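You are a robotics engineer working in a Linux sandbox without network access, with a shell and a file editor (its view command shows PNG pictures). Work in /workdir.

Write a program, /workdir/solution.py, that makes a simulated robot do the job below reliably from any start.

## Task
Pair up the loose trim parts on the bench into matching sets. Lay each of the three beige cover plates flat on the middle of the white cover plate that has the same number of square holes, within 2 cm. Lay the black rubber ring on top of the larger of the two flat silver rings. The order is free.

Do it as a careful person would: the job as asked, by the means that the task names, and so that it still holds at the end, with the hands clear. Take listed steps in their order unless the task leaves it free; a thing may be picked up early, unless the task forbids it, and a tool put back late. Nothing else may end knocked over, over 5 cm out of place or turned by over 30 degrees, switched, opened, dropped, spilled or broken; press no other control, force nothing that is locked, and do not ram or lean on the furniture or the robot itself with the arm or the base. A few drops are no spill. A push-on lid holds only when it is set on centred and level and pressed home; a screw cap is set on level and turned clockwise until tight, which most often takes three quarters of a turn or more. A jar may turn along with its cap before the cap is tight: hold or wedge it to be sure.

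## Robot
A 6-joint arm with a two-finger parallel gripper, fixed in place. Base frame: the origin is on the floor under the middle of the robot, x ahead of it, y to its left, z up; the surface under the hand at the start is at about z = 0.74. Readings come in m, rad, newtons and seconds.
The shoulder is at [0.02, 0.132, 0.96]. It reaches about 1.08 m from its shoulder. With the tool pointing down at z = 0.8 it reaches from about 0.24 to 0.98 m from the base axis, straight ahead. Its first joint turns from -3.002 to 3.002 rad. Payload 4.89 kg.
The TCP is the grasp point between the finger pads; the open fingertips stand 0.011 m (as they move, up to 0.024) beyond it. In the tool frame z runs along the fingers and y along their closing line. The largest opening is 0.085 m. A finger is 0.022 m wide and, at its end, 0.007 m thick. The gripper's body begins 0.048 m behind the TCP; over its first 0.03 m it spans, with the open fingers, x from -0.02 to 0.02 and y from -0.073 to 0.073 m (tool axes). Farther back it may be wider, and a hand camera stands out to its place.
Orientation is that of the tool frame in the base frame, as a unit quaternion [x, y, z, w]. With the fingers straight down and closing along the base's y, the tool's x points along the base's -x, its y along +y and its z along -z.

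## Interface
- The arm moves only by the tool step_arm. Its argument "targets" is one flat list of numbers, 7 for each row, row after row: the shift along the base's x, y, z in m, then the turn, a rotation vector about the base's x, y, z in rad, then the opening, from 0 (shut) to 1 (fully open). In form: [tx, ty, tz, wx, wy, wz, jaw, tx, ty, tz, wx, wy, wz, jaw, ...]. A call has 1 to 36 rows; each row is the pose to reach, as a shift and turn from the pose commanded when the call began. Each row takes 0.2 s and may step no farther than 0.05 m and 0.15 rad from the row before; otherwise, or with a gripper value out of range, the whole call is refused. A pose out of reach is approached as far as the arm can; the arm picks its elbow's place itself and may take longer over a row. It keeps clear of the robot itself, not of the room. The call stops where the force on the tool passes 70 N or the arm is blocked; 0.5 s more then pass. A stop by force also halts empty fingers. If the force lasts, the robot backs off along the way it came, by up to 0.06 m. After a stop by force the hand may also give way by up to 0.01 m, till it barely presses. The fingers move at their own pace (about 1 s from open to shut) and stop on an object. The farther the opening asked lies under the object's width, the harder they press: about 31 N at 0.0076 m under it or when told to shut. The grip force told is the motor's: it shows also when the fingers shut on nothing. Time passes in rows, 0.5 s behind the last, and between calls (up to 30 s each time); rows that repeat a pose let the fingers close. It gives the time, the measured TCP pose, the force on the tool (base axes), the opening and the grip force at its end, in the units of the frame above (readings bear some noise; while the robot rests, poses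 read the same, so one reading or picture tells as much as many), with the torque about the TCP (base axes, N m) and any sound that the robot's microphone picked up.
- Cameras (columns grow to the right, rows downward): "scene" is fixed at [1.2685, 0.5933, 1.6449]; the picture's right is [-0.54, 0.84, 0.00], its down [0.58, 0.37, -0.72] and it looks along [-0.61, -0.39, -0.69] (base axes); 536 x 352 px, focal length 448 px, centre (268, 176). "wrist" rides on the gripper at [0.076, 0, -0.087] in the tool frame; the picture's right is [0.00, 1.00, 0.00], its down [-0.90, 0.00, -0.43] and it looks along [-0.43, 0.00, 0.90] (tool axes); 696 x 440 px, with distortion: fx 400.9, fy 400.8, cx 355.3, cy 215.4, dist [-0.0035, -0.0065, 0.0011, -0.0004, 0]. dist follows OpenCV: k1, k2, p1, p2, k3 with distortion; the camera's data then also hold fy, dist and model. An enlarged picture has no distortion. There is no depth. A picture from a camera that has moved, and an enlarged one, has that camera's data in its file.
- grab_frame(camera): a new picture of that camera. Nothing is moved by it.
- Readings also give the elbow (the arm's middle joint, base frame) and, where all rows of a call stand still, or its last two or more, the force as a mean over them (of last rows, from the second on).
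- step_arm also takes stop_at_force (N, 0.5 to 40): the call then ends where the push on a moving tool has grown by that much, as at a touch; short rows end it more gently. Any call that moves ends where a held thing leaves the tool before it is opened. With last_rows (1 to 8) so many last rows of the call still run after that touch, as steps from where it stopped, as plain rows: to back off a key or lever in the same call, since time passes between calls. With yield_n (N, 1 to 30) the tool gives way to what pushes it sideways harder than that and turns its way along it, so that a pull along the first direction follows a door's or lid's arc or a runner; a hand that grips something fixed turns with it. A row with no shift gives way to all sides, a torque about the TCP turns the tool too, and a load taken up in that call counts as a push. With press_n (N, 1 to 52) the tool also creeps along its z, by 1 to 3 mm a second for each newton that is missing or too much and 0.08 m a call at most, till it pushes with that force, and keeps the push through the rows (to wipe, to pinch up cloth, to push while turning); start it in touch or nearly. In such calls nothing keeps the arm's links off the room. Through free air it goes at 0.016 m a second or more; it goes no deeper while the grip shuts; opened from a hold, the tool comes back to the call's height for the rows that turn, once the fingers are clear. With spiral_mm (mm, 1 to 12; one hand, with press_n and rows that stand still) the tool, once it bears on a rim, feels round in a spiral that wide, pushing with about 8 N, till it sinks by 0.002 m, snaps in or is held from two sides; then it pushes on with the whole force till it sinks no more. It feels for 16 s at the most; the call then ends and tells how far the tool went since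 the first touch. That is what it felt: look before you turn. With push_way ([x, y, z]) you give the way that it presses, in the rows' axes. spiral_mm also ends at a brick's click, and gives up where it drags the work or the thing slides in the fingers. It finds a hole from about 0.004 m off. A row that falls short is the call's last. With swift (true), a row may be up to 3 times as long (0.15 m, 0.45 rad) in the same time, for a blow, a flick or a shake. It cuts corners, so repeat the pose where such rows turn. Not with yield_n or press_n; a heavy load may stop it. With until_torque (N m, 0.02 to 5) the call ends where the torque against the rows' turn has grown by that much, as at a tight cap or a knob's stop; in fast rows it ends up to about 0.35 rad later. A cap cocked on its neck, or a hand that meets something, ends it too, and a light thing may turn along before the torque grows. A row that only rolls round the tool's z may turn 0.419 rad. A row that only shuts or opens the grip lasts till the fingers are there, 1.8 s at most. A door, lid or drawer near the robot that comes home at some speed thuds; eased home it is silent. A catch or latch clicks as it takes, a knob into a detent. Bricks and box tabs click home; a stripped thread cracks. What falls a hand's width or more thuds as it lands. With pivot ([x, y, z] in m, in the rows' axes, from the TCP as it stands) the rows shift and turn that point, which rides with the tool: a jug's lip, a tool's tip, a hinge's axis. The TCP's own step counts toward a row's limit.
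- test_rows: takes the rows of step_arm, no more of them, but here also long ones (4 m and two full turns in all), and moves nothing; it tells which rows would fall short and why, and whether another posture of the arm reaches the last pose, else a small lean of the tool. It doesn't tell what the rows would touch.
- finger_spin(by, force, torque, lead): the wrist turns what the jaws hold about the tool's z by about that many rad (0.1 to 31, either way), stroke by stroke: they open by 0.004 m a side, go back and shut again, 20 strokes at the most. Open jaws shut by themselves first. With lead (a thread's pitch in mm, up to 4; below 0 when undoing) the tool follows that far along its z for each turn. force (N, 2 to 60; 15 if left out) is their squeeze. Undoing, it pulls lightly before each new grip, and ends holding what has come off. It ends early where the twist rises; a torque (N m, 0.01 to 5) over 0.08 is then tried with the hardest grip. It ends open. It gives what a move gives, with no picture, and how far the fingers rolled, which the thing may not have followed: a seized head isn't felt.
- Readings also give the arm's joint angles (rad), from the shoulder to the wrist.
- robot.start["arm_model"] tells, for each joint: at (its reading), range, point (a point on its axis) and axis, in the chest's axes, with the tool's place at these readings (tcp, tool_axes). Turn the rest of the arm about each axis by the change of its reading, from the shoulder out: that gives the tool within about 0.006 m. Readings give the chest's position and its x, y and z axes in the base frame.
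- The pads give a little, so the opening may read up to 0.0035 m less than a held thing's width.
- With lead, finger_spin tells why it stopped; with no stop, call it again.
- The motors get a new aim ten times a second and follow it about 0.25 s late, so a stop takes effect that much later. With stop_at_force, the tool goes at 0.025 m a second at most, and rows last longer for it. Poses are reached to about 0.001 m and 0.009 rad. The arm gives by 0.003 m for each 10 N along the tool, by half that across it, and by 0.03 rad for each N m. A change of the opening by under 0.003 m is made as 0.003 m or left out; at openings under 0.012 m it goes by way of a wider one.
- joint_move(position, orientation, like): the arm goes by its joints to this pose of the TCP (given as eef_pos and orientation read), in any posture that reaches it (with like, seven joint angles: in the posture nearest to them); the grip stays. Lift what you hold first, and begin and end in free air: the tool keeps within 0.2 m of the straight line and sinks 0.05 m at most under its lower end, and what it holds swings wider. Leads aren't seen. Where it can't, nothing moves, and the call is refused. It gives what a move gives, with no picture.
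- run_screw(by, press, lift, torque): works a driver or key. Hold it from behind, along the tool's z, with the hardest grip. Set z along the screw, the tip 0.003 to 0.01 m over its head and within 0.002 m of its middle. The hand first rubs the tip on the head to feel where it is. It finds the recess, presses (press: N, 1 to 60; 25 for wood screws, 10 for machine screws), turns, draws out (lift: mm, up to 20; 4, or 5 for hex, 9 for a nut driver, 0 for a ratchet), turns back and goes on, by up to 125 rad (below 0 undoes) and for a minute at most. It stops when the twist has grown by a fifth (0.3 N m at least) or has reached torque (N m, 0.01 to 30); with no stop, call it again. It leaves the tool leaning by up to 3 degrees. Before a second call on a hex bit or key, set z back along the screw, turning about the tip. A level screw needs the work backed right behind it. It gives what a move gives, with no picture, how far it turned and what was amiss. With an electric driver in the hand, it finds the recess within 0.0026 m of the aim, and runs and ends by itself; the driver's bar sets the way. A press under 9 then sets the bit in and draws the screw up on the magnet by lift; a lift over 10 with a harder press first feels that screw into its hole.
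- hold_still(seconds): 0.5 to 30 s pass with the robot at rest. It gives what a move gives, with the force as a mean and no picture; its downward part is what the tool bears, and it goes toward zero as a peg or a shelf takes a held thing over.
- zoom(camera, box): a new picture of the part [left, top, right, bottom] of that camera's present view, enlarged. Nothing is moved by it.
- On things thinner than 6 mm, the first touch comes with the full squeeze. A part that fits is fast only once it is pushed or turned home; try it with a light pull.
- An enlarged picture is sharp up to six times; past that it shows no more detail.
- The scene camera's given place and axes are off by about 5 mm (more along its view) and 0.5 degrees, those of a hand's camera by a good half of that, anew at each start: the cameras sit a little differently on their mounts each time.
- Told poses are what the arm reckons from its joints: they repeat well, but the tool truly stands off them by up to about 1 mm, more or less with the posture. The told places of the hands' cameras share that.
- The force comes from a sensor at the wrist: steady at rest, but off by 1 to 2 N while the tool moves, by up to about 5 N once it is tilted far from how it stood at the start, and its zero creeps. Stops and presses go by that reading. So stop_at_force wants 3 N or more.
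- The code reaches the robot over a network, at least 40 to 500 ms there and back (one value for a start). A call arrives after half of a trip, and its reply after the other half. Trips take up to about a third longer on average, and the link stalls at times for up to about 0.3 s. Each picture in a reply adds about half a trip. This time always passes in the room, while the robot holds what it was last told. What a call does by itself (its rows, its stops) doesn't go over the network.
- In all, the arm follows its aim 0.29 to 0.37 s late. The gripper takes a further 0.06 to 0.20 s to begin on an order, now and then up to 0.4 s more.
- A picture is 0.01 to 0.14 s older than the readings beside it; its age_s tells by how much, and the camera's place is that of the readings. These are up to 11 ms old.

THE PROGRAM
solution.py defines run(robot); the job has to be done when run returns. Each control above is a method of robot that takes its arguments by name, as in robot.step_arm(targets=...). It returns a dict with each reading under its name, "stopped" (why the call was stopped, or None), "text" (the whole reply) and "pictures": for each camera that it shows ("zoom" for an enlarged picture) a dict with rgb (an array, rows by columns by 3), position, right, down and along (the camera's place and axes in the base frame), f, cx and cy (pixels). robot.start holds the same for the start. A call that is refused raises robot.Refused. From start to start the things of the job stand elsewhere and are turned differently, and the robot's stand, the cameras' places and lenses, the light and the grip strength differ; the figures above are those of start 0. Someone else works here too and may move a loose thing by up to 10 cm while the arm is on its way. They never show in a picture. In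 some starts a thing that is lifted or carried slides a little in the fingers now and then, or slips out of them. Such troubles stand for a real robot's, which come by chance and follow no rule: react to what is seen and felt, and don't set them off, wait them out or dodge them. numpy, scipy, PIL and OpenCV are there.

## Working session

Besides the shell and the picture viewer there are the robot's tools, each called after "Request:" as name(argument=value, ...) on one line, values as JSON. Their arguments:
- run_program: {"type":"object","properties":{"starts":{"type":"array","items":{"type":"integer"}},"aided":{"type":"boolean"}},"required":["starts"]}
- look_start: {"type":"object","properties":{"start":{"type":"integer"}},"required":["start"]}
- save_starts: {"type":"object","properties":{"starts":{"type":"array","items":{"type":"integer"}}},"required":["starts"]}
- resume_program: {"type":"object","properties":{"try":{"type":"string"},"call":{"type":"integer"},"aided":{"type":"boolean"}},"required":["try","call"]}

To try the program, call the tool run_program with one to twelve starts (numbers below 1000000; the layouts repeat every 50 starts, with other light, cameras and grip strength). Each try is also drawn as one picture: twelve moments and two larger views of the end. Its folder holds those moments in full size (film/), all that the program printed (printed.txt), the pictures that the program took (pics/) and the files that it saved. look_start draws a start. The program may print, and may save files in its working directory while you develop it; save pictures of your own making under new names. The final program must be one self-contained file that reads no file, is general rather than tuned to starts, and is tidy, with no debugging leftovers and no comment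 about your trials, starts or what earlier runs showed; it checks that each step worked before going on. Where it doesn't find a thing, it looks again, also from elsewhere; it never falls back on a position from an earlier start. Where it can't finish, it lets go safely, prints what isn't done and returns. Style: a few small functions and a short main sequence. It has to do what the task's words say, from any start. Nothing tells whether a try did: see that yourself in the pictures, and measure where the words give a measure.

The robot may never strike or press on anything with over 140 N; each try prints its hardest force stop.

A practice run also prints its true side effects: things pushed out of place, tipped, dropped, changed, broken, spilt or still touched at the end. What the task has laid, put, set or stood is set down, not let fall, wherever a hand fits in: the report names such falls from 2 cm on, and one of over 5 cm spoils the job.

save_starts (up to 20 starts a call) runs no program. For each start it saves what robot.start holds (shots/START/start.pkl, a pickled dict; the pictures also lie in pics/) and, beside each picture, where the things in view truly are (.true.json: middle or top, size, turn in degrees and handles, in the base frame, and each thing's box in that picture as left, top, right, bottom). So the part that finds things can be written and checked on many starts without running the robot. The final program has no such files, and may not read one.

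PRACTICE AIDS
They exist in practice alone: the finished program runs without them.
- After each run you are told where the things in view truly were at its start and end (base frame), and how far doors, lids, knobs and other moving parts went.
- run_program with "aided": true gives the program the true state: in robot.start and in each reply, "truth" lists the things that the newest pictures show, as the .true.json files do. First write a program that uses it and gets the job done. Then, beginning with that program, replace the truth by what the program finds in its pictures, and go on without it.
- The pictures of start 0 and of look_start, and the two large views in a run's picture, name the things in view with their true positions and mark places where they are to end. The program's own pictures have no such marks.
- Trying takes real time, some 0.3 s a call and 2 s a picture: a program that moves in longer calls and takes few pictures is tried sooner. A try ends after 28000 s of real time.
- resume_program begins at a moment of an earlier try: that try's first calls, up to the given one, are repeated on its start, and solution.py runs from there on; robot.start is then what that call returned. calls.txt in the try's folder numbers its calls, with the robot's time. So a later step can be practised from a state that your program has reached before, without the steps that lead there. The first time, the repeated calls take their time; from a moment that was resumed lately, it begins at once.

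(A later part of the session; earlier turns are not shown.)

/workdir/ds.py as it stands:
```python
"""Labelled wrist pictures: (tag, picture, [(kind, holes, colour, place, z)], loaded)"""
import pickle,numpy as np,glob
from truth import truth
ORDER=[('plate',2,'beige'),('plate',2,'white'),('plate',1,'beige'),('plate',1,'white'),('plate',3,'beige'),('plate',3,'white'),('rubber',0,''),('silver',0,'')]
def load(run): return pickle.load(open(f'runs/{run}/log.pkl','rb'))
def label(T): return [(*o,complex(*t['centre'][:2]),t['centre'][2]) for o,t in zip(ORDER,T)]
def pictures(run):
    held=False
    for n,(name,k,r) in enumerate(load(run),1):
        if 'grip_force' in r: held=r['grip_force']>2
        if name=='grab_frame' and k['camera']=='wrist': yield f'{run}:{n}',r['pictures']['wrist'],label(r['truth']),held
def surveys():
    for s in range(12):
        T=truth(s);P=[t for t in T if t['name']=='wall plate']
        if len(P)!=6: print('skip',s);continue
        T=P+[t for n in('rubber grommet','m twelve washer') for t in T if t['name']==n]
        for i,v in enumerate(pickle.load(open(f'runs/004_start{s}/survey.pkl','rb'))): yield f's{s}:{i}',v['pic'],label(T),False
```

View /tmp/a.png

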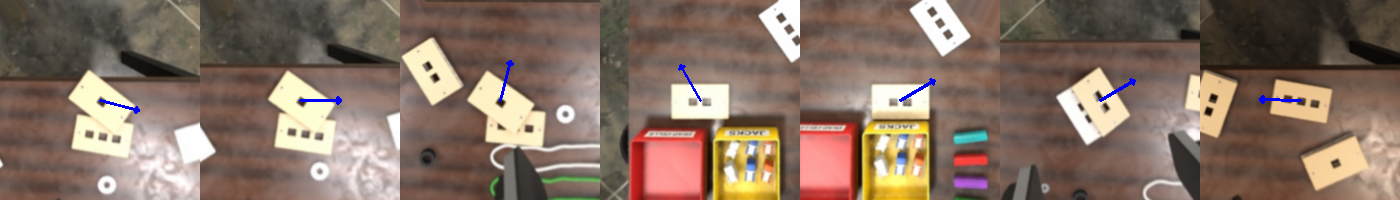

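```bash
cd /workdir; cat main.py
```

```text
"""Lay each beige plate on the white plate with as many holes, and the rubber ring on the large washer.

Places on the bench are complex numbers x + iy in the base frame; lengths are in m, angles in rad.
"""
from collections import namedtuple
from dataclasses import dataclass, replace

import cv2
import numpy as np
from scipy import ndimage, optimize
from scipy.spatial.transform import Rotation

# The bench and the parts.
BENCH_Z = 0.74
PLATE_LENGTH, PLATE_WIDTH, HOLE_PITCH = 0.114, 0.070, 0.0265
HOLE_PATTERNS = {1: [0, 0, 1, 0, 0], 2: [0, 1, 0, 1, 0], 3: [1, 0, 1, 0, 1]}
RING_RADII = {"rubber": (0.015, 0.009), "silver": (0.018, 0.0065)}
THICKNESS = {"plate": 0.0065, "rubber": 0.009, "silver": 0.003}
PAIRS = {**{f"beige {n}-hole plate": f"white {n}-hole plate" for n in HOLE_PATTERNS}, "rubber ring": "large silver ring"}

# The robot.
PAN_AXIS, SHOULDER_Z, FARTHEST = 0.06 + 0j, 0.96, 1.12
TOOL_LENGTH, WRIST_LINK, WRIST_SIDE = 0.242, 0.1, 0.134
WRIST_REACH = (0.28, 0.805)
FULL_OPENING, FINGER_WIDTH = 0.085, 0.022
FINGERTIP_BY_OPENING = ([0.029, 0.043, 0.070, 0.076, 0.085], [0.0234, 0.0221, 0.0161, 0.0142, 0.0106])

# How the parts are handled.
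OVERLOOK_Z, LIFT, TIP_CLEARANCE, TOUCH_FORCE, MOVED = 1.13, 0.048, 0.001, 5, 0.015
ATTEMPTS, ROUNDS = 12, 4
Handling = namedtuple("Handling", "opening width squeeze lean tolerance")
HANDLING = {"plate": Handling(0.078, PLATE_WIDTH, 0.061, 0.0, 0.012),
            "rubber": Handling(0.046, 0.030, 0.024, np.radians(25), 0.006)}

# The fingers close across the heading; with a positive lean they point forward along it.
Pose = namedtuple("Pose", "place z heading lean")
# A part is held with this lean, and with the TCP this far ahead of its middle.
Grip = namedtuple("Grip", "lean ahead")


@dataclass(eq=False)
class Part:
    kind: str
    place: complex
    turn: float
    score: float
    holes: int = 0
    tint: float = 0.0       # how much warmer than white it looks
    partner: "Part" = None  # the other part of its pair
    home: "Part" = None     # how it lay when it was found
    doubt: float = 0.13     # how far it may be from where it was last known
    floor: float = 0.0      # the height of what it lies on
    misses: int = 0         # how often the fingers failed to get it where it lies
    laid: bool = False      # whether it was set down on its partner

    def covers(self, places, margin=0.0):
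        offset = (places - self.place) / unit(self.turn)
        if self.kind == "plate":
            return (abs(offset.real) < PLATE_LENGTH / 2 + margin) & (abs(offset.imag) < PLATE_WIDTH / 2 + margin)
        return abs(offset) < RING_RADII[self.kind][0] + RING_RADII["rubber"][1] + margin


class Trouble(Exception):
    """A step did not work out."""


def unit(angle):
    return np.exp(1j * angle)


def wrap(angle):
    return np.angle(unit(angle))


# ---------------------------------------------------------------- seeing

def camera_axes(picture):
    return np.array([picture["right"], picture["down"], picture["along"]])


def remounted(picture, mount):
    """The picture with its camera shifted (mount[:3]) and turned (mount[3:]) in the camera's own axes."""
    axes = camera_axes(picture)
    right, down, along = Rotation.from_rotvec(mount[3:]).as_matrix() @ axes
    return dict(picture, position=picture["position"] + mount[:3] @ axes, right=right, down=down, along=along)


def ray_hit(picture, ray, z):
    """Where a ray, given in the camera's axes, meets the plane at height z."""
    way = ray @ camera_axes(picture)
    return complex(*(picture["position"] + way * (z - picture["position"][2]) / way[2])[:2])


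class TopView:
    """A picture redrawn as seen from straight above the plane at height z, with its edges."""

    def __init__(self, picture, z, step):
        distance = (z - picture["position"][2]) / picture["along"][2]
        half = min(1.05 * distance, 1.0)
        self.corner, self.step = ray_hit(picture, np.array([0, 0, 1]), z) - half * (1 + 1j), step
        ticks = np.arange(0, 2 * half, step)
        grid = self.corner + ticks[:, None] + 1j * ticks
        rays = np.dstack([grid.real, grid.imag, np.full(grid.shape, z)]) - picture["position"]
        rgb, f, cx, cy = (picture[key] for key in ("rgb", "f", "cx", "cy"))
        if "dist" in picture:
            rgb = cv2.undistort(rgb, np.array([[f, 0, cx], [0, f, cy], [0, 0, 1]]), np.array(picture["dist"]))
        scale = f / np.maximum(rays @ picture["along"], 1e-3)
        u = np.float32(rays @ picture["right"] * scale + cx - 0.5)
        v = np.float32(rays @ picture["down"] * scale + cy - 0.5)
        shown = (u > 2) & (v > 2) & (u < rgb.shape[1] - 3) & (v < rgb.shape[0] - 3)
        rgb = cv2.GaussianBlur(np.float32(rgb), (0, 0), max(0.5, 0.6 * step * f / distance))
        self.rgb = cv2.remap(rgb, u, v, cv2.INTER_LINEAR, borderMode=cv2.BORDER_REPLICATE)

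        # Edges are kept as squared complex slopes, so light-on-dark and dark-on-light count alike.
        r, g, b = np.moveaxis(np.log(self.rgb + 20), 2, 0)
        layers = [cv2.GaussianBlur(c, (0, 0), s) for c, s in ((g, 1.0), (2 * (r - g), 1.5), (2 * (g - b), 1.5))]
        slopes = [cv2.Sobel(c, -1, 0, 1) + 1j * cv2.Sobel(c, -1, 1, 0) for c in layers]
        power = sum(abs(s) ** 2 for s in slopes)
        power += 4 * np.median(power[shown]) + 1e-4
        self.edges = shown * sum(s ** 2 for s in slopes) / power
        self.weighted_edges = self.edges * np.sqrt(power)

    def sample(self, layer, points):
        cells = (points - self.corner) / self.step
        return ndimage.map_coordinates(layer, [cells.real, cells.imag], order=1)

    def colours(self, points):
        return np.stack([self.sample(self.rgb[..., c], points) for c in range(3)], axis=-1) + 20

    def edge_fit(self, edges, points, normals):
        return np.mean((self.sample(edges, points) / normals ** 2).real)

    def match(self, points, normals, turns, least):
        """Yield place, turn and score wherever the edges follow the outline of these points."""
        def fit(edges, place, turn):
            return self.edge_fit(edges, place + points * unit(turn), normals * unit(turn))

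        n = int(abs(points).max() / self.step) + 2
        scores = []
        for turn in turns:
            cells = np.rint(points * unit(turn) / self.step) + n * (1 + 1j)
            kernel = np.zeros((2 * n + 1, 2 * n + 1), np.complex64)
            np.add.at(kernel, (cells.real.astype(int), cells.imag.astype(int)), (normals * unit(turn)) ** 2)
            scores.append(sum(cv2.filter2D(np.float32(side(self.edges)), -1, side(kernel) / len(points))
                              for side in (np.real, np.imag)))
        best = np.max(scores, axis=0)
        for i, j in np.argwhere((best > least) & (best == ndimage.maximum_filter(best, int(0.02 / self.step)))):
            place, turn = self.corner + (i + 1j * j) * self.step, turns[np.argmax([s[i, j] for s in scores])]
            if abs(place - PAN_AXIS) < FARTHEST:
                dx, dy, dturn = optimize.minimize(
                    lambda d: -fit(self.weighted_edges, place + d[0] + 1j * d[1], turn + 10 * d[2]), np.zeros(3),
                    method="Nelder-Mead", options=dict(initial_simplex=np.eye(4, 3) * self.step, xatol=1e-4, fatol=1)).x
                place, turn = place + dx + 1j * dy, turn + 10 * dturn
                yield place, turn, fit(self.edges, place, turn)


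def patch(half_length, half_width):
    return (np.linspace(-half_length, half_length, 9)[:, None] + 1j * np.linspace(-half_width, half_width, 13)).ravel()


def circle(radius):
    return radius * unit(np.linspace(0, 2 * np.pi, int(radius * 4000), endpoint=False))


def see_plates(picture, floor=0.0):
    """Rectangles of a plate's size with a pale, even face and one of the hole patterns."""
    view = TopView(picture, BENCH_Z + floor + 0.7 * THICKNESS["plate"], 0.002)
    side = np.linspace(-0.48, 0.48, 56) * PLATE_LENGTH + 0.5j * PLATE_WIDTH
    end = np.linspace(-0.48j, 0.48j, 34) * PLATE_WIDTH + 0.5 * PLATE_LENGTH
    outline = np.r_[side, end, -side, -end]
    normals = np.tile(np.r_[np.full(len(side), 1j), np.ones(len(end))], 2)
    strip = patch(0.42 * PLATE_LENGTH, 0.1 * PLATE_WIDTH) + 0.3j * PLATE_WIDTH
    for place, turn, score in view.match(outline, normals, np.radians(np.arange(0, 180, 5)), 0.45):
        face = view.colours(place + np.r_[strip, -strip] * unit(turn))
        colour = np.median(face, axis=0)
        if colour[0] < 175 or colour.max() > 2 * colour.min() or np.percentile(abs(face[:, 0] / colour[0] - 1), 75) > 0.15:
            continue
        bands = [place + (patch(0.003, 0.011) + k * HOLE_PITCH / 2) * unit(turn) for k in range(-2, 3)]
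        hole_sides = np.maximum([view.edge_fit(view.weighted_edges, band, 1j * unit(turn)) for band in bands], 0)
        tint = np.percentile(np.log(face[:, 0] / face[:, 2]), 75)
        for holes, pattern in HOLE_PATTERNS.items():
            is_hole = np.array(pattern, bool)
            if hole_sides[is_hole].min() > 2 * hole_sides[~is_hole].max() + 0.05:
                yield Part("plate", place, turn, score, holes, tint)


def see_rings(picture, floor=0.0):
    """Black or silver rings of the right sizes, with nothing gaudy in or round them."""
    for kind, (outer, inner) in RING_RADII.items():
        view = TopView(picture, BENCH_Z + floor + 0.7 * THICKNESS[kind], 0.001)
        outline = np.r_[circle(outer), circle(inner)]
        for place, _, score in view.match(outline, outline / abs(outline), [0.0], 0.6):
            hole, wall, around = (np.median(view.colours(place + circle(radius)), axis=0)
                                  for radius in (inner / 2, (outer + inner) / 2, outer + 0.011))
            plain = all(c[1] < 1.08 * c[0] and c.max() < 1.7 * c.min() for c in (hole, around))
            grey = wall.max() < 1.3 * wall.min()
            shade = wall[0] < min(0.93 * around[0], 170) if kind == "rubber" else wall[2] > 1.1 * around[2]
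            if plain and grey and shade:
                yield Part(kind, place, 0.0, score)


def surroundings(place, radius):
    ticks = np.arange(-radius, radius, 0.002)
    return (place + ticks[:, None] + 1j * ticks).ravel()


def white_sticks_out(picture, part, parts):
    """Whether this is a plate with white showing close round it, where no part is known to lie."""
    if part.kind != "plate":
        return False
    view, grid = TopView(picture, BENCH_Z + THICKNESS["plate"], 0.002), surroundings(part.place, 0.09)
    rim = grid[part.covers(grid, 0.016) & ~np.any([other.covers(grid, 0.010) for other in parts], axis=0)]
    beige = np.median(view.colours(grid[part.covers(grid)]), axis=0)
    return np.mean((view.colours(rim) > 0.92 * beige).all(axis=1)) > 0.08


def clearest_way(picture, plate):
    """The short slide that leaves the most bare wood round a plate. Dark things and the floor count as worst."""
    grid = surroundings(plate.place, 0.15)
    grid = grid[~plate.covers(grid, 0.004)]
    red, green, blue = TopView(picture, BENCH_Z, 0.002).colours(grid).T
    rosy = np.log(red * blue / green ** 2)
    bare = abs(rosy - np.median(rosy[(rosy > 0) & (rosy < 0.3)])) < 0.07
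    clutter = np.where(bare, 0, np.where(blue > 150, 1, 3))
    ways = 0.04 * unit(np.radians(np.arange(0, 360, 15)))
    return min(ways, key=lambda way: sum(clutter[plate.covers(grid - way, margin)].sum() for margin in (0, 0.02)))


def name_parts(sightings):
    """Merge the sightings from several pictures and give each name to the best of its sort."""
    groups = []
    for part in sorted(sightings, key=lambda part: -part.score):
        same = [g for g in groups if (g.kind, g.holes) == (part.kind, part.holes) and abs(g.place - part.place) < 0.03]
        if same:
            same[0].score += part.score ** 4
            same[0].tint = max(same[0].tint, part.tint)  # glare only ever makes beige look paler
        else:
            groups.append(replace(part, score=part.score ** 4, home=part))
    tints = [g.tint for g in groups if g.kind == "plate"] or [0.0]
    beige_from = min(tints) + max(0.45 * np.ptp(tints), 0.07)
    parts = {}
    for g in sorted(groups, key=lambda g: g.score):
        if g.kind == "plate":
            parts[f"{'beige' if g.tint > beige_from else 'white'} {g.holes}-hole plate"] = g
        else:
            parts["rubber ring" if g.kind == "rubber" else "large silver ring"] = g
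    for name, partner_name in PAIRS.items():
        if name in parts and partner_name in parts:
            parts[name].partner, parts[partner_name].partner = parts[partner_name], parts[name]
    return parts


def recognise(sightings, part):
    """The sighting of this part, if any. Twin plates are told apart by tint, in doubt by where they were."""
    def is_part(seen):
        plausible = abs(seen.place - part.place) < part.doubt or seen.score > 0.85
        if (seen.kind, seen.holes) != (part.kind, part.holes) or not plausible:
            return False
        if part.kind != "plate":
            return True
        white, beige = sorted((part, part.partner), key=lambda plate: plate.tint)
        warmth = (seen.tint - white.tint) / (beige.tint - white.tint)
        nearer_beige = abs(seen.place - beige.place) < abs(seen.place - white.place) + 0.005
        return (warmth > (0.2 if nearer_beige else 0.45)) == (part is beige)

    return max(filter(is_part, sightings), key=lambda seen: seen.score - abs(seen.place - part.place), default=None)


def fit_mount(pictures, plate):
    """The change of the camera's mount that puts the plate at one place in all pictures, and the misfit left."""
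    z, mount = BENCH_Z + 0.7 * THICKNESS["plate"], np.zeros(6)
    likely = np.array([0.004] * 3 + [0.006] * 3)
    for _ in range(2):
        rays = []
        for picture in pictures:
            corrected = remounted(picture, mount)
            rays += [(picture, camera_axes(corrected) @ ([seen.place.real, seen.place.imag, z] - corrected["position"]))
                     for seen in sorted(see_plates(corrected), key=lambda seen: abs(seen.place - plate.place))[:1]
                     if abs(seen.place - plate.place) < 0.03]
        if len(rays) < max(4, len(pictures) - 1):
            return mount, np.inf

        def scatter(mount):
            places = np.array([ray_hit(remounted(picture, mount), ray, z) for picture, ray in rays])
            return places - places.mean()

        mount = optimize.least_squares(lambda m: np.r_[scatter(m).view(float) / 0.0005, m / likely], mount).x
    return mount, abs(scatter(mount)).max()


# ---------------------------------------------------------------- moving

def azimuth(place):
    return np.angle(place - PAN_AXIS)


def orientation(pose):
    return Rotation.from_euler("ZY", [pose.heading, np.pi - pose.lean])


def in_reach(pose):
    """Whether the arm gets to this pose without being stretched straight, folded up or wound up."""
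    wrist = pose.place - PAN_AXIS - TOOL_LENGTH * np.sin(pose.lean) * unit(pose.heading)
< truncated lines 305-320 >
...camera."""

    def __init__(self, robot):
        self.robot, self.reading = robot, robot.start
        self.opening, self.held, self.mount = FULL_OPENING, None, np.zeros(6)

    @property
    def pose(self):
        x, y, z = self.reading["eef_pos"]
        _, across, along = Rotation.from_quat(self.reading["orientation"]).as_matrix().T
        heading = np.arctan2(-across[0], across[1])
        return Pose(complex(x, y), z, heading, np.arctan2((complex(*along[:2]) / unit(heading)).real, -along[2]))

    def follow(self, poses, **stops):
        """Run through the poses in one call; returns why it was stopped, if it was."""
        position, turned = np.array(self.reading["eef_pos"]), Rotation.from_quat(self.reading["orientation"])
        rows = [[*([p.place.real, p.place.imag, p.z] - position), *(orientation(p) * turned.inv()).as_rotvec(),
                 self.opening / FULL_OPENING] for p in poses]
        self.reading = self.robot.step_arm(targets=np.ravel(rows).tolist(), **stops)
        if self.held:
            self.held.place, self.held.floor = self.pose.place, 0.0
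            if not self.feels_part():
                self.held = None
                raise Trouble("it slipped out of the fingers")
        return self.reading["stopped"]

    def move(self, goal):
        # Headings are counted from the azimuth, so that the wrist never turns through its stop.
        a, b = (p._replace(heading=azimuth(p.place) + wrap(p.heading - azimuth(p.place))) for p in (self.pose, goal))
        length = np.hypot(abs(b.place - a.place), b.z - a.z)
        count = int(max(length / 0.035, np.hypot(b.heading - a.heading, b.lean - a.lean) / 0.12)) + 2
        poses = [Pose(*values) for values in zip(*(np.linspace(p, q, count + 1)[1:] for p, q in zip(a, b)))]
        for first in range(0, count, 24):
            stopped = self.follow(poses[first:first + 24])
            if stopped:
                raise Trouble(stopped)
        if np.hypot(abs(self.pose.place - goal.place), self.pose.z - goal.z) > 0.006:
            raise Trouble("the arm fell short of its goal")

    def rise_to(self, z):
        self.move(self.pose._replace(z=z))

    def touch_down(self, expected_z):
        """Sink until something is felt, slowly near the height where it should be; returns how much higher it is."""
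        start = self.pose
        heights = np.r_[np.arange(start.z - 0.005, expected_z + 0.009, -0.005)[-22:],
                        np.arange(min(expected_z + 0.008, start.z), expected_z - 0.012, -0.002)]
        if not self.follow([start._replace(z=z) for z in heights], stop_at_force=TOUCH_FORCE):
            raise Trouble("felt nothing underneath")
        return self.pose.z - expected_z

    def set_opening(self, opening):
        self.opening = opening
        self.follow([self.pose] * 3)

    def feels_part(self):
        return self.reading["grip_force"] > 2 and self.reading["width"] > self.opening + 0.0007

    def release(self, opening):
        self.held = None
        self.set_opening(opening)

    def picture(self):
        return self.robot.grab_frame(camera="wrist")["pictures"]["wrist"]


# ---------------------------------------------------------------- looking for the parts

def overlook(hand, place, back=0.14, swing=0.0):
    """Move high above the clutter, short of this place, so that the camera looks down on it."""
    if hand.pose.z < OVERLOOK_Z - 0.01 and place != hand.pose.place:
        overlook(hand, hand.pose.place)
    heading, hand.opening = azimuth(place), FULL_OPENING
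    radius = np.clip(abs(place - PAN_AXIS) - back, 0.42, 0.78)
    hand.move(Pose(PAN_AXIS + radius * unit(heading + swing), OVERLOOK_Z, heading, 0.0))


def survey(hand):
    """Find all the parts with the hand's camera; the scene camera tells where to begin."""
    overlook(hand, hand.pose.place)
    scene = hand.robot.grab_frame(camera="scene")["pictures"]["scene"]
    places = [plate.place for plate in see_plates(scene)] or [hand.pose.place]
    places.sort(key=azimuth, reverse=bool(azimuth(hand.pose.place) > azimuth(np.mean(places))))
    low, high = sorted(azimuth(places[end]) for end in (0, -1))
    sweep = np.arange(low - 0.45, high + 0.6, 0.3)
    rounds = [places] + [PAN_AXIS + r * unit(a) for r, a in ((0.85, sweep[::-1]), (0.65, sweep), (0.45, sweep[::-1]))]
    sightings, parts = [], {}
    for places in rounds:
        for place in places:
            overlook(hand, place, back=0.05)
            picture = hand.picture()
            sightings += [*see_plates(picture), *see_rings(picture)]
        parts = name_parts(sightings)
        if len(parts) == 2 * len(PAIRS):
            break
    return parts


def calibrate(hand, parts):
    """Find how the camera truly sits on the hand, by looking at a plate near the robot from several sides."""
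    plates = [part for part in parts if part.kind == "plate"]
    for plate in sorted(plates, key=lambda plate: abs(abs(plate.place - PAN_AXIS) - 0.55))[:3]:
        overlook(hand, plate.place)
        pictures = []
        for height, aside, swing in ((0.28, 0, -1.4), (0.09, -0.08, -1.4), (0.09, -0.09, 0), (0.09, 0.09, 0),
                                     (0.09, 0.08, 1.4), (0.28, 0, 1.4)):
            heading = azimuth(plate.place) + swing
            pose = Pose(plate.place + 1j * aside * unit(heading), BENCH_Z + height, heading, 0.0)
            if in_reach(pose):
                hand.move(pose)
                pictures.append(hand.picture())
        mount, misfit = fit_mount(pictures, plate)
        if misfit < 0.002:
            hand.mount = mount
            return


def glance(hand, part):
    """Take a picture and bring the places of the part and its partner up to date; returns it if it shows the part."""
    picture = remounted(hand.picture(), hand.mount)
    sightings = list((see_plates if part.kind == "plate" else see_rings)(picture, part.floor))
    found = {known: recognise(sightings, known) for known in (part, part.partner) if known is not hand.held}
    for known, seen in found.items():
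        if seen:
            known.misses *= abs(seen.place - known.place) < MOVED
            known.place, known.turn = seen.place, seen.turn
    return picture if found[part] else None


def search(hand, part):
    """Look for a part from above, from one side after the other; returns the picture that shows it, if any."""
    for back, swing in ((0.14, 0.0), (0.1, 0.2), (0.1, -0.2), (0.25, 0.0)):
        overlook(hand, part.place, back, swing)
        picture = glance(hand, part)
        if picture:
            return picture
    return None


def find(hand, part):
    picture = search(hand, part)
    if not picture:
        raise Trouble("not to be seen")
    return picture


# ---------------------------------------------------------------- handling the parts

def hover(part, grip, heading):
    """The pose from which the hand sinks to take a part from this place, or to lay one there."""
    z = BENCH_Z + tip_depth(PLATE_WIDTH if part.kind == "plate" else 0.0, grip.lean) + TIP_CLEARANCE + LIFT
    return Pose(part.place + grip.ahead * unit(heading), z, heading, grip.lean)


def approach(part, grip, skew_allowed):
    """Cost and hover pose of the best heading. The camera should stay on the robot's side of the hand."""
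    outward = azimuth(part.place) - 0.15
    if part.kind != "plate":
        outward += (0.0, -0.7, 0.7)[part.misses % 3]
    options = [(np.inf, None)]
    for step in np.radians(np.arange(0, 360, 15 if skew_allowed or part.kind != "plate" else 180)):
        heading = (part.turn if part.kind == "plate" else outward) + step
        pose = hover(part, grip, heading)
        if in_reach(pose) and in_reach(pose._replace(z=pose.z - LIFT)):
            skew = abs(np.sin(step)) if part.kind == "plate" else 0.0
            options.append((0.1 * abs(wrap(heading - outward)) ** 2 + (2 + 3 * skew) * (skew > 0.01), pose))
    return min(options, key=lambda option: option[0])


def choose_grip(part, goal):
    """The plainest grip that reaches both places; a plate may be held nearer to one end."""
    handling = HANDLING[part.kind]
    options = []
    for lean in np.radians(np.arange(-35, 41, 5)):
        pads = np.interp(handling.width, *FINGERTIP_BY_OPENING) * np.sin(lean) - 0.3 * FINGER_WIDTH * np.sign(lean)
        for shift in np.linspace(-0.03, 0.03, 5) if part.kind == "plate" else [0.0]:
            grip = Grip(lean, shift - pads)
            cost = 6 * abs(lean - handling.lean) + 1000 * shift ** 2
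            options.append((cost + approach(part, grip, False)[0] + approach(goal, grip, True)[0], grip))
    cost, grip = min(options, key=lambda option: option[0])
    if cost == np.inf:
        raise Trouble("out of the arm's reach")
    return grip


def floor_under(part, parts):
    """The height of whatever lies under the middle of the part."""
    under = [other for other in parts if other is not part and other.kind != "rubber" and other.covers(part.place)]
    return max((other.floor + THICKNESS[other.kind] for other in under), default=0.0)


def hover_over(hand, part, goal):
    """Get right above the part, following it if it has been moved; returns the grip to take."""
    settled = False
    for _ in range(5):
        grip, place, turn = choose_grip(part, goal), part.place, part.turn
        hand.opening = min(HANDLING[part.kind].opening + 0.003 * part.misses, FULL_OPENING)
        hand.move(approach(part, grip, False)[1])
        if settled:
            return grip
        if not glance(hand, part):
            find(hand, part)
        settled = abs(part.place - place) < MOVED and abs(np.sin(part.turn - turn)) < 0.1
    raise Trouble("it does not stay in its place")


def slide(hand, plate, way):
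    """Draw a plate along the bench with the shut fingertips."""
    above = hand.pose._replace(place=hand.pose.place + 0.02 * way / abs(way))
    hand.opening = 0.0
    hand.move(above)
    hand.touch_down(BENCH_Z + plate.floor + THICKNESS["plate"] + tip_depth(0.0, above.lean))
    start = hand.pose
    hand.follow([start._replace(place=start.place + share * way) for share in np.linspace(0, 1, 11)], press_n=TOUCH_FORCE)
    hand.rise_to(above.z)


def pick(hand, part, grip):
    """Feel for the bench beside the part, close the fingers just above what it lies on, and lift it."""
    handling, above = HANDLING[part.kind], hand.pose
    higher = hand.touch_down(BENCH_Z + part.floor + tip_depth(hand.reading["width"], grip.lean))
    if higher < 0.6 * THICKNESS[part.kind]:
        floor = part.floor + (max(higher, 0.0) if part.floor else higher)
        hand.rise_to(BENCH_Z + floor + TIP_CLEARANCE + tip_depth(handling.width, grip.lean))
        hand.set_opening(handling.squeeze)
    if not hand.feels_part() or hand.reading["width"] > handling.width + 0.003:
        part.misses += 1
        raise Trouble("the fingers did not get round it")
    hand.held, part.laid, part.doubt = part, False, 0.4
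    hand.move(above)


def carry(hand, end, parts):
    """Go to this pose by way of the clear strip of the bench that the plates were found on."""
    homes = np.array([part.home.place for part in parts if part.kind == "plate"])
    inward = 1j * unit(np.angle(np.sum((homes - homes.mean()) ** 2)) / 2)
    inward *= np.sign((homes.mean() / inward).real)
    for pose in (hand.pose, end):
        too_deep = ((pose.place - homes.mean()) / inward).real - 0.1
        corner = pose._replace(place=pose.place - too_deep * inward)
        if too_deep > 0.02 and abs(end.place - hand.pose.place) > 0.08 and in_reach(corner):
            hand.move(corner)
    hand.move(end)


def lay(hand, part, grip, goal, parts):
    """Carry the held part to the goal, lower it until it rests there, let go and rise."""
    carry(hand, approach(goal, grip, True)[1], parts)
    if goal is part.partner and glance(hand, goal):
        hand.move(approach(goal, grip, True)[1] or hand.pose)
    above, floor = hand.pose, THICKNESS[goal.kind] * (goal is part.partner)
    higher = hand.touch_down(above.z - LIFT + floor)
    part.place, part.turn, part.floor = above.place - grip.ahead * unit(above.heading), above.heading, floor
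    part.laid = goal is part.partner and higher > -0.004
    hand.release(HANDLING[part.kind].opening)
    hand.move(above)


def transfer(hand, part, parts):
    """Lay the part on its partner. If it hides a partner that has been moved, lay it aside; if it is hemmed in, free it."""
    partner_seen = search(hand, part.partner)
    picture = find(hand, part)
    goal = part.home if not partner_seen and white_sticks_out(picture, part, parts) else part.partner
    part.floor = floor_under(part, parts)
    grip = hover_over(hand, part, goal)
    part.floor = floor_under(part, parts)
    if part.kind == "plate" and part.misses % 2:
        part.misses += 1
        slide(hand, part, clearest_way(picture, part))
    else:
        pick(hand, part, grip)
        lay(hand, part, grip, goal, parts)


def is_paired(hand, part, parts):
    """Look, from above and from near by, whether the part that was laid lies on the middle of its partner."""
    if not part.laid or white_sticks_out(find(hand, part), part, parts):
        return False
    hand.move(approach(part, choose_grip(part, part), True)[1])
    glance(hand, part)
    return abs(part.place - part.partner.place) < HANDLING[part.kind].tolerance


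def recover(hand):
    """Set down whatever is held, open the fingers and get clear of the bench."""
    try:
        if hand.held:
            hand.touch_down(BENCH_Z + tip_depth(hand.reading["width"], hand.pose.lean))
    except Trouble as trouble:
        print("While setting down:", trouble)
    hand.release(min(hand.reading["width"] + 0.008, FULL_OPENING) if hand.feels_part() else hand.opening)
    hand.follow([hand.pose._replace(z=max(hand.pose.z, min(hand.pose.z + 0.045, BENCH_Z + 0.075)))] * 2)


def pair_up(hand, name, parts):
    """Work on one pair until it is seen to be right; tells whether it is."""
    for _ in range(ATTEMPTS):
        try:
            if is_paired(hand, parts[name], parts.values()):
                return True
            transfer(hand, parts[name], parts.values())
        except Trouble as trouble:
            print(f"The {name}: {trouble}.")
            recover(hand)
    return False


def run(robot):
    hand, done = Hand(robot), []
    try:
        parts = survey(hand)
        calibrate(hand, parts.values())
        names = [name for name in PAIRS if name in parts and parts[name].partner]
        for repeat in range(ROUNDS):  # a further round checks that the work on one pair did not upset another
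            done = [name for name in names if pair_up(hand, name, parts)]
            if repeat and done == names:
                break
        overlook(hand, hand.pose.place, back=0.25)
    except (Trouble, robot.Refused) as trouble:
        print("Stopping:", trouble)
        recover(hand)
    for name in PAIRS.keys() - done:
        print(f"Not done: the {name} on the {PAIRS[name]}.")
```

```bash
cd /workdir; cat shim.py; cat rep.py; ls
```

```text
# ---- practice logging
import pickle as _pk
_run, _T, _print = run, [], print
def print(*a):
    _T.append(' '.join(map(str, a)))
class _Spy:
    def __init__(s, robot):
        s._r, s.start, s.Refused, s.log = robot, robot.start, robot.Refused, []
    def __getattr__(s, name):
        def call(**k):
            r = getattr(s._r, name)(**k)
            s.log.append((name, {a: b for a, b in k.items() if a != 'targets'}, r))
            if name == 'step_arm':
                print(f"  [{len(s.log)}] t={r['time']} {np.round(r['eef_pos'],4)} w={r['width']} g={r['grip_force']} F={r['force']} {(r['stopped'] or '')[:70]}")
            return r
        return call
_glance = glance
def glance(hand, part):
    pic = _glance(hand, part); ok = pic is not None; partner = part.partner
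    print(f"  [{len(hand.robot.log)}] glance {part.kind}{part.holes}{'b' if part.tint > partner.tint else ''} {ok} {np.round(part.place,4)} {np.degrees(part.turn):.1f} partner {np.round(partner.place,4)}")
    hand.robot.log[-1][1].update(glance=(part.kind, part.holes, part.tint > partner.tint, ok, part.place, part.floor, bool(hand.held)), mount=hand.mount)
    return pic
_survey = survey
def survey(hand):
    p = _survey(hand)
    for k, v in sorted(p.items()): print('  survey', k, np.round(v.place, 3), round(np.degrees(v.turn)), round(v.score, 2), round(v.tint, 2))
    return p
_fm = fit_mount
def fit_mount(*a):
    m, e = _fm(*a); print('  mount', len(a[0]), np.round(m[:3] * 1000, 1), np.round(np.degrees(m[3:]), 2), round(e * 1000, 2)); return m, e
_pick = pick
def pick(hand, part, grip, *a):
    print(f'  grip lean {np.degrees(grip.lean):.0f} ahead {grip.ahead:.3f} floor {part.floor}'); return _pick(hand, part, grip, *a)
_sc = slide
def slide(hand, p, way):
    print('slide', p.holes, round(np.degrees(np.angle(way)))); return _sc(hand, p, way)
_lay = lay
def lay(hand, p, grip, goal, parts):
    if goal is not p.partner: print('put aside', p.kind, p.holes)
    _lay(hand, p, grip, goal, parts)
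    if goal is p.partner and not p.laid: print('nothing under', p.kind, p.holes)
_ip = is_paired
def is_paired(hand, p, parts):
    r = _ip(hand, p, parts)
    if p.laid and not r: print('not paired', p.kind, p.holes)
    return r
_ws = white_sticks_out
def white_sticks_out(pic, p, parts):
    r = _ws(pic, p, parts)
    if r: print('sticks out', p.holes)
    return r
def run(robot):
    spy = _Spy(robot)
    try: _run(spy)
    finally:
        _pk.dump(spy.log, open('log.pkl', 'wb')); open('trace.txt', 'w').write('\n'.join(_T) + '\n')
"""rep.py NNN [starts]: one-paragraph report per try of an aided batch"""
import sys,glob,re,collections
from ds import *
for d in sorted(glob.glob(f'runs/{sys.argv[1]}_start*'),key=lambda d:int(d.split('start')[-1])):
    run=d[5:]
    if sys.argv[2:] and run.split('start')[1] not in sys.argv[2:]: continue
    try: L=load(run)
    except Exception as e: print(run,'no log');continue
    tr=open(d+'/trace.txt').read().splitlines()
    msgs=collections.Counter(l for l in tr if not l.startswith('  '))
    print(f"== {run} calls {len(L)} t={[r['time'] for n,k,r in L if 'time' in r][-1]:.0f}",[l.split(None,1)[1] for l in tr if l.startswith('  mount')],'parts',sum(l.startswith('  survey') for l in tr))
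    for m,c in msgs.items(): print('    ',c,'x',m[:150])
    G=[(n,k['glance'],r) for n,(name,k,r) in enumerate(L,1) if 'glance' in k]
    if 'truth' not in L[-1][2] or not L[-1][2]['truth']:
        print('     missed glances',[n for n,g,r in G if not g[3]]);continue
    T=label(L[-1][2]['truth'])
    print('     end mm',[round(abs(T[i][3]-T[i+1][3])*1000,1) for i in(2,0,4,6)],'z',[T[i][4] for i in(2,0,4,6)],'tilt',[L[-1][2]['truth'][i]['tilt'] for i in(2,0,4,6)],end=' ')
    errs=[]
    for n,g,r in G:
        t=[t for t in label(r['truth']) if t[:2]==g[:2] and (g[0]!='plate' or (t[2]=='beige')==g[2])][0]
        if g[3]: errs.append((float(round(abs(t[3]-g[4])*1000,1)),n))
    print('glance err med',np.median([e for e,n in errs]),'worst',sorted(errs)[-2:],'missed',[n for n,g,r in G if not g[3] and not(g[6] and g[0]=='plate')][:14])
    prev=None
    for n,(name,k,r) in enumerate(L,1):
        T=label(r['truth'])
        if 'eef_pos' in r: e=r['eef_pos']
        if prev:
            for a,b in zip(prev,T):
                if abs(a[3]-b[3])>.004 and a[4]<.756 and b[4]<.76 and not(r.get('grip_force',0)>2 and abs(b[3]-complex(*e[:2]))<.05): print('     moved',n,name,a[:3],np.round(a[3],3),np.round(b[3],3),'hand',np.round(pe,2),np.round(e,2))
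        prev=T;pe=e if 'e' in dir() else None
cal.py
clear.py
ds.py
ev1.py
ev2.py
ev3.py
ev4.py
geo.py
main.py
main_v1.py
main_v2.py
pics
rect.py
rep.py
runs
shim.py
shots
show.py
solution.py
start0
truth.py
vis.py
```

```bash
cd /workdir; sed -n 300,325p main.py; cat main.py shim.py > solution.py
```

```text
def in_reach(pose):
    """Whether the arm gets to this pose without being stretched straight, folded up or wound up."""
    wrist = pose.place - PAN_AXIS - TOOL_LENGTH * np.sin(pose.lean) * unit(pose.heading)
    if abs(wrist) <= WRIST_SIDE:
        return False
    roll = wrap(pose.heading - np.angle(wrist) + np.arcsin(WRIST_SIDE / abs(wrist)))
    link = WRIST_LINK * unit(np.arctan(np.tan(pose.lean) * np.cos(roll)))
    height = pose.z + TOOL_LENGTH * np.cos(pose.lean) - SHOULDER_Z
    stretch = abs(complex(np.sqrt(abs(wrist) ** 2 - WRIST_SIDE ** 2), height) - link)
    return WRIST_REACH[0] < stretch < WRIST_REACH[1] and abs(roll) < 2.7


def tip_depth(opening, lean):
    """How far the lowest corner of the fingertips lies under the TCP."""
    return np.interp(opening, *FINGERTIP_BY_OPENING) * np.cos(lean) + FINGER_WIDTH / 2 * abs(np.sin(lean))


class Hand:
    """The gripper, moved in straight lines, and its camera."""

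    def __init__(self, robot):
        self.robot, self.reading = robot, robot.start
        self.opening, self.held, self.mount = FULL_OPENING, None, np.zeros(6)

    @property
```

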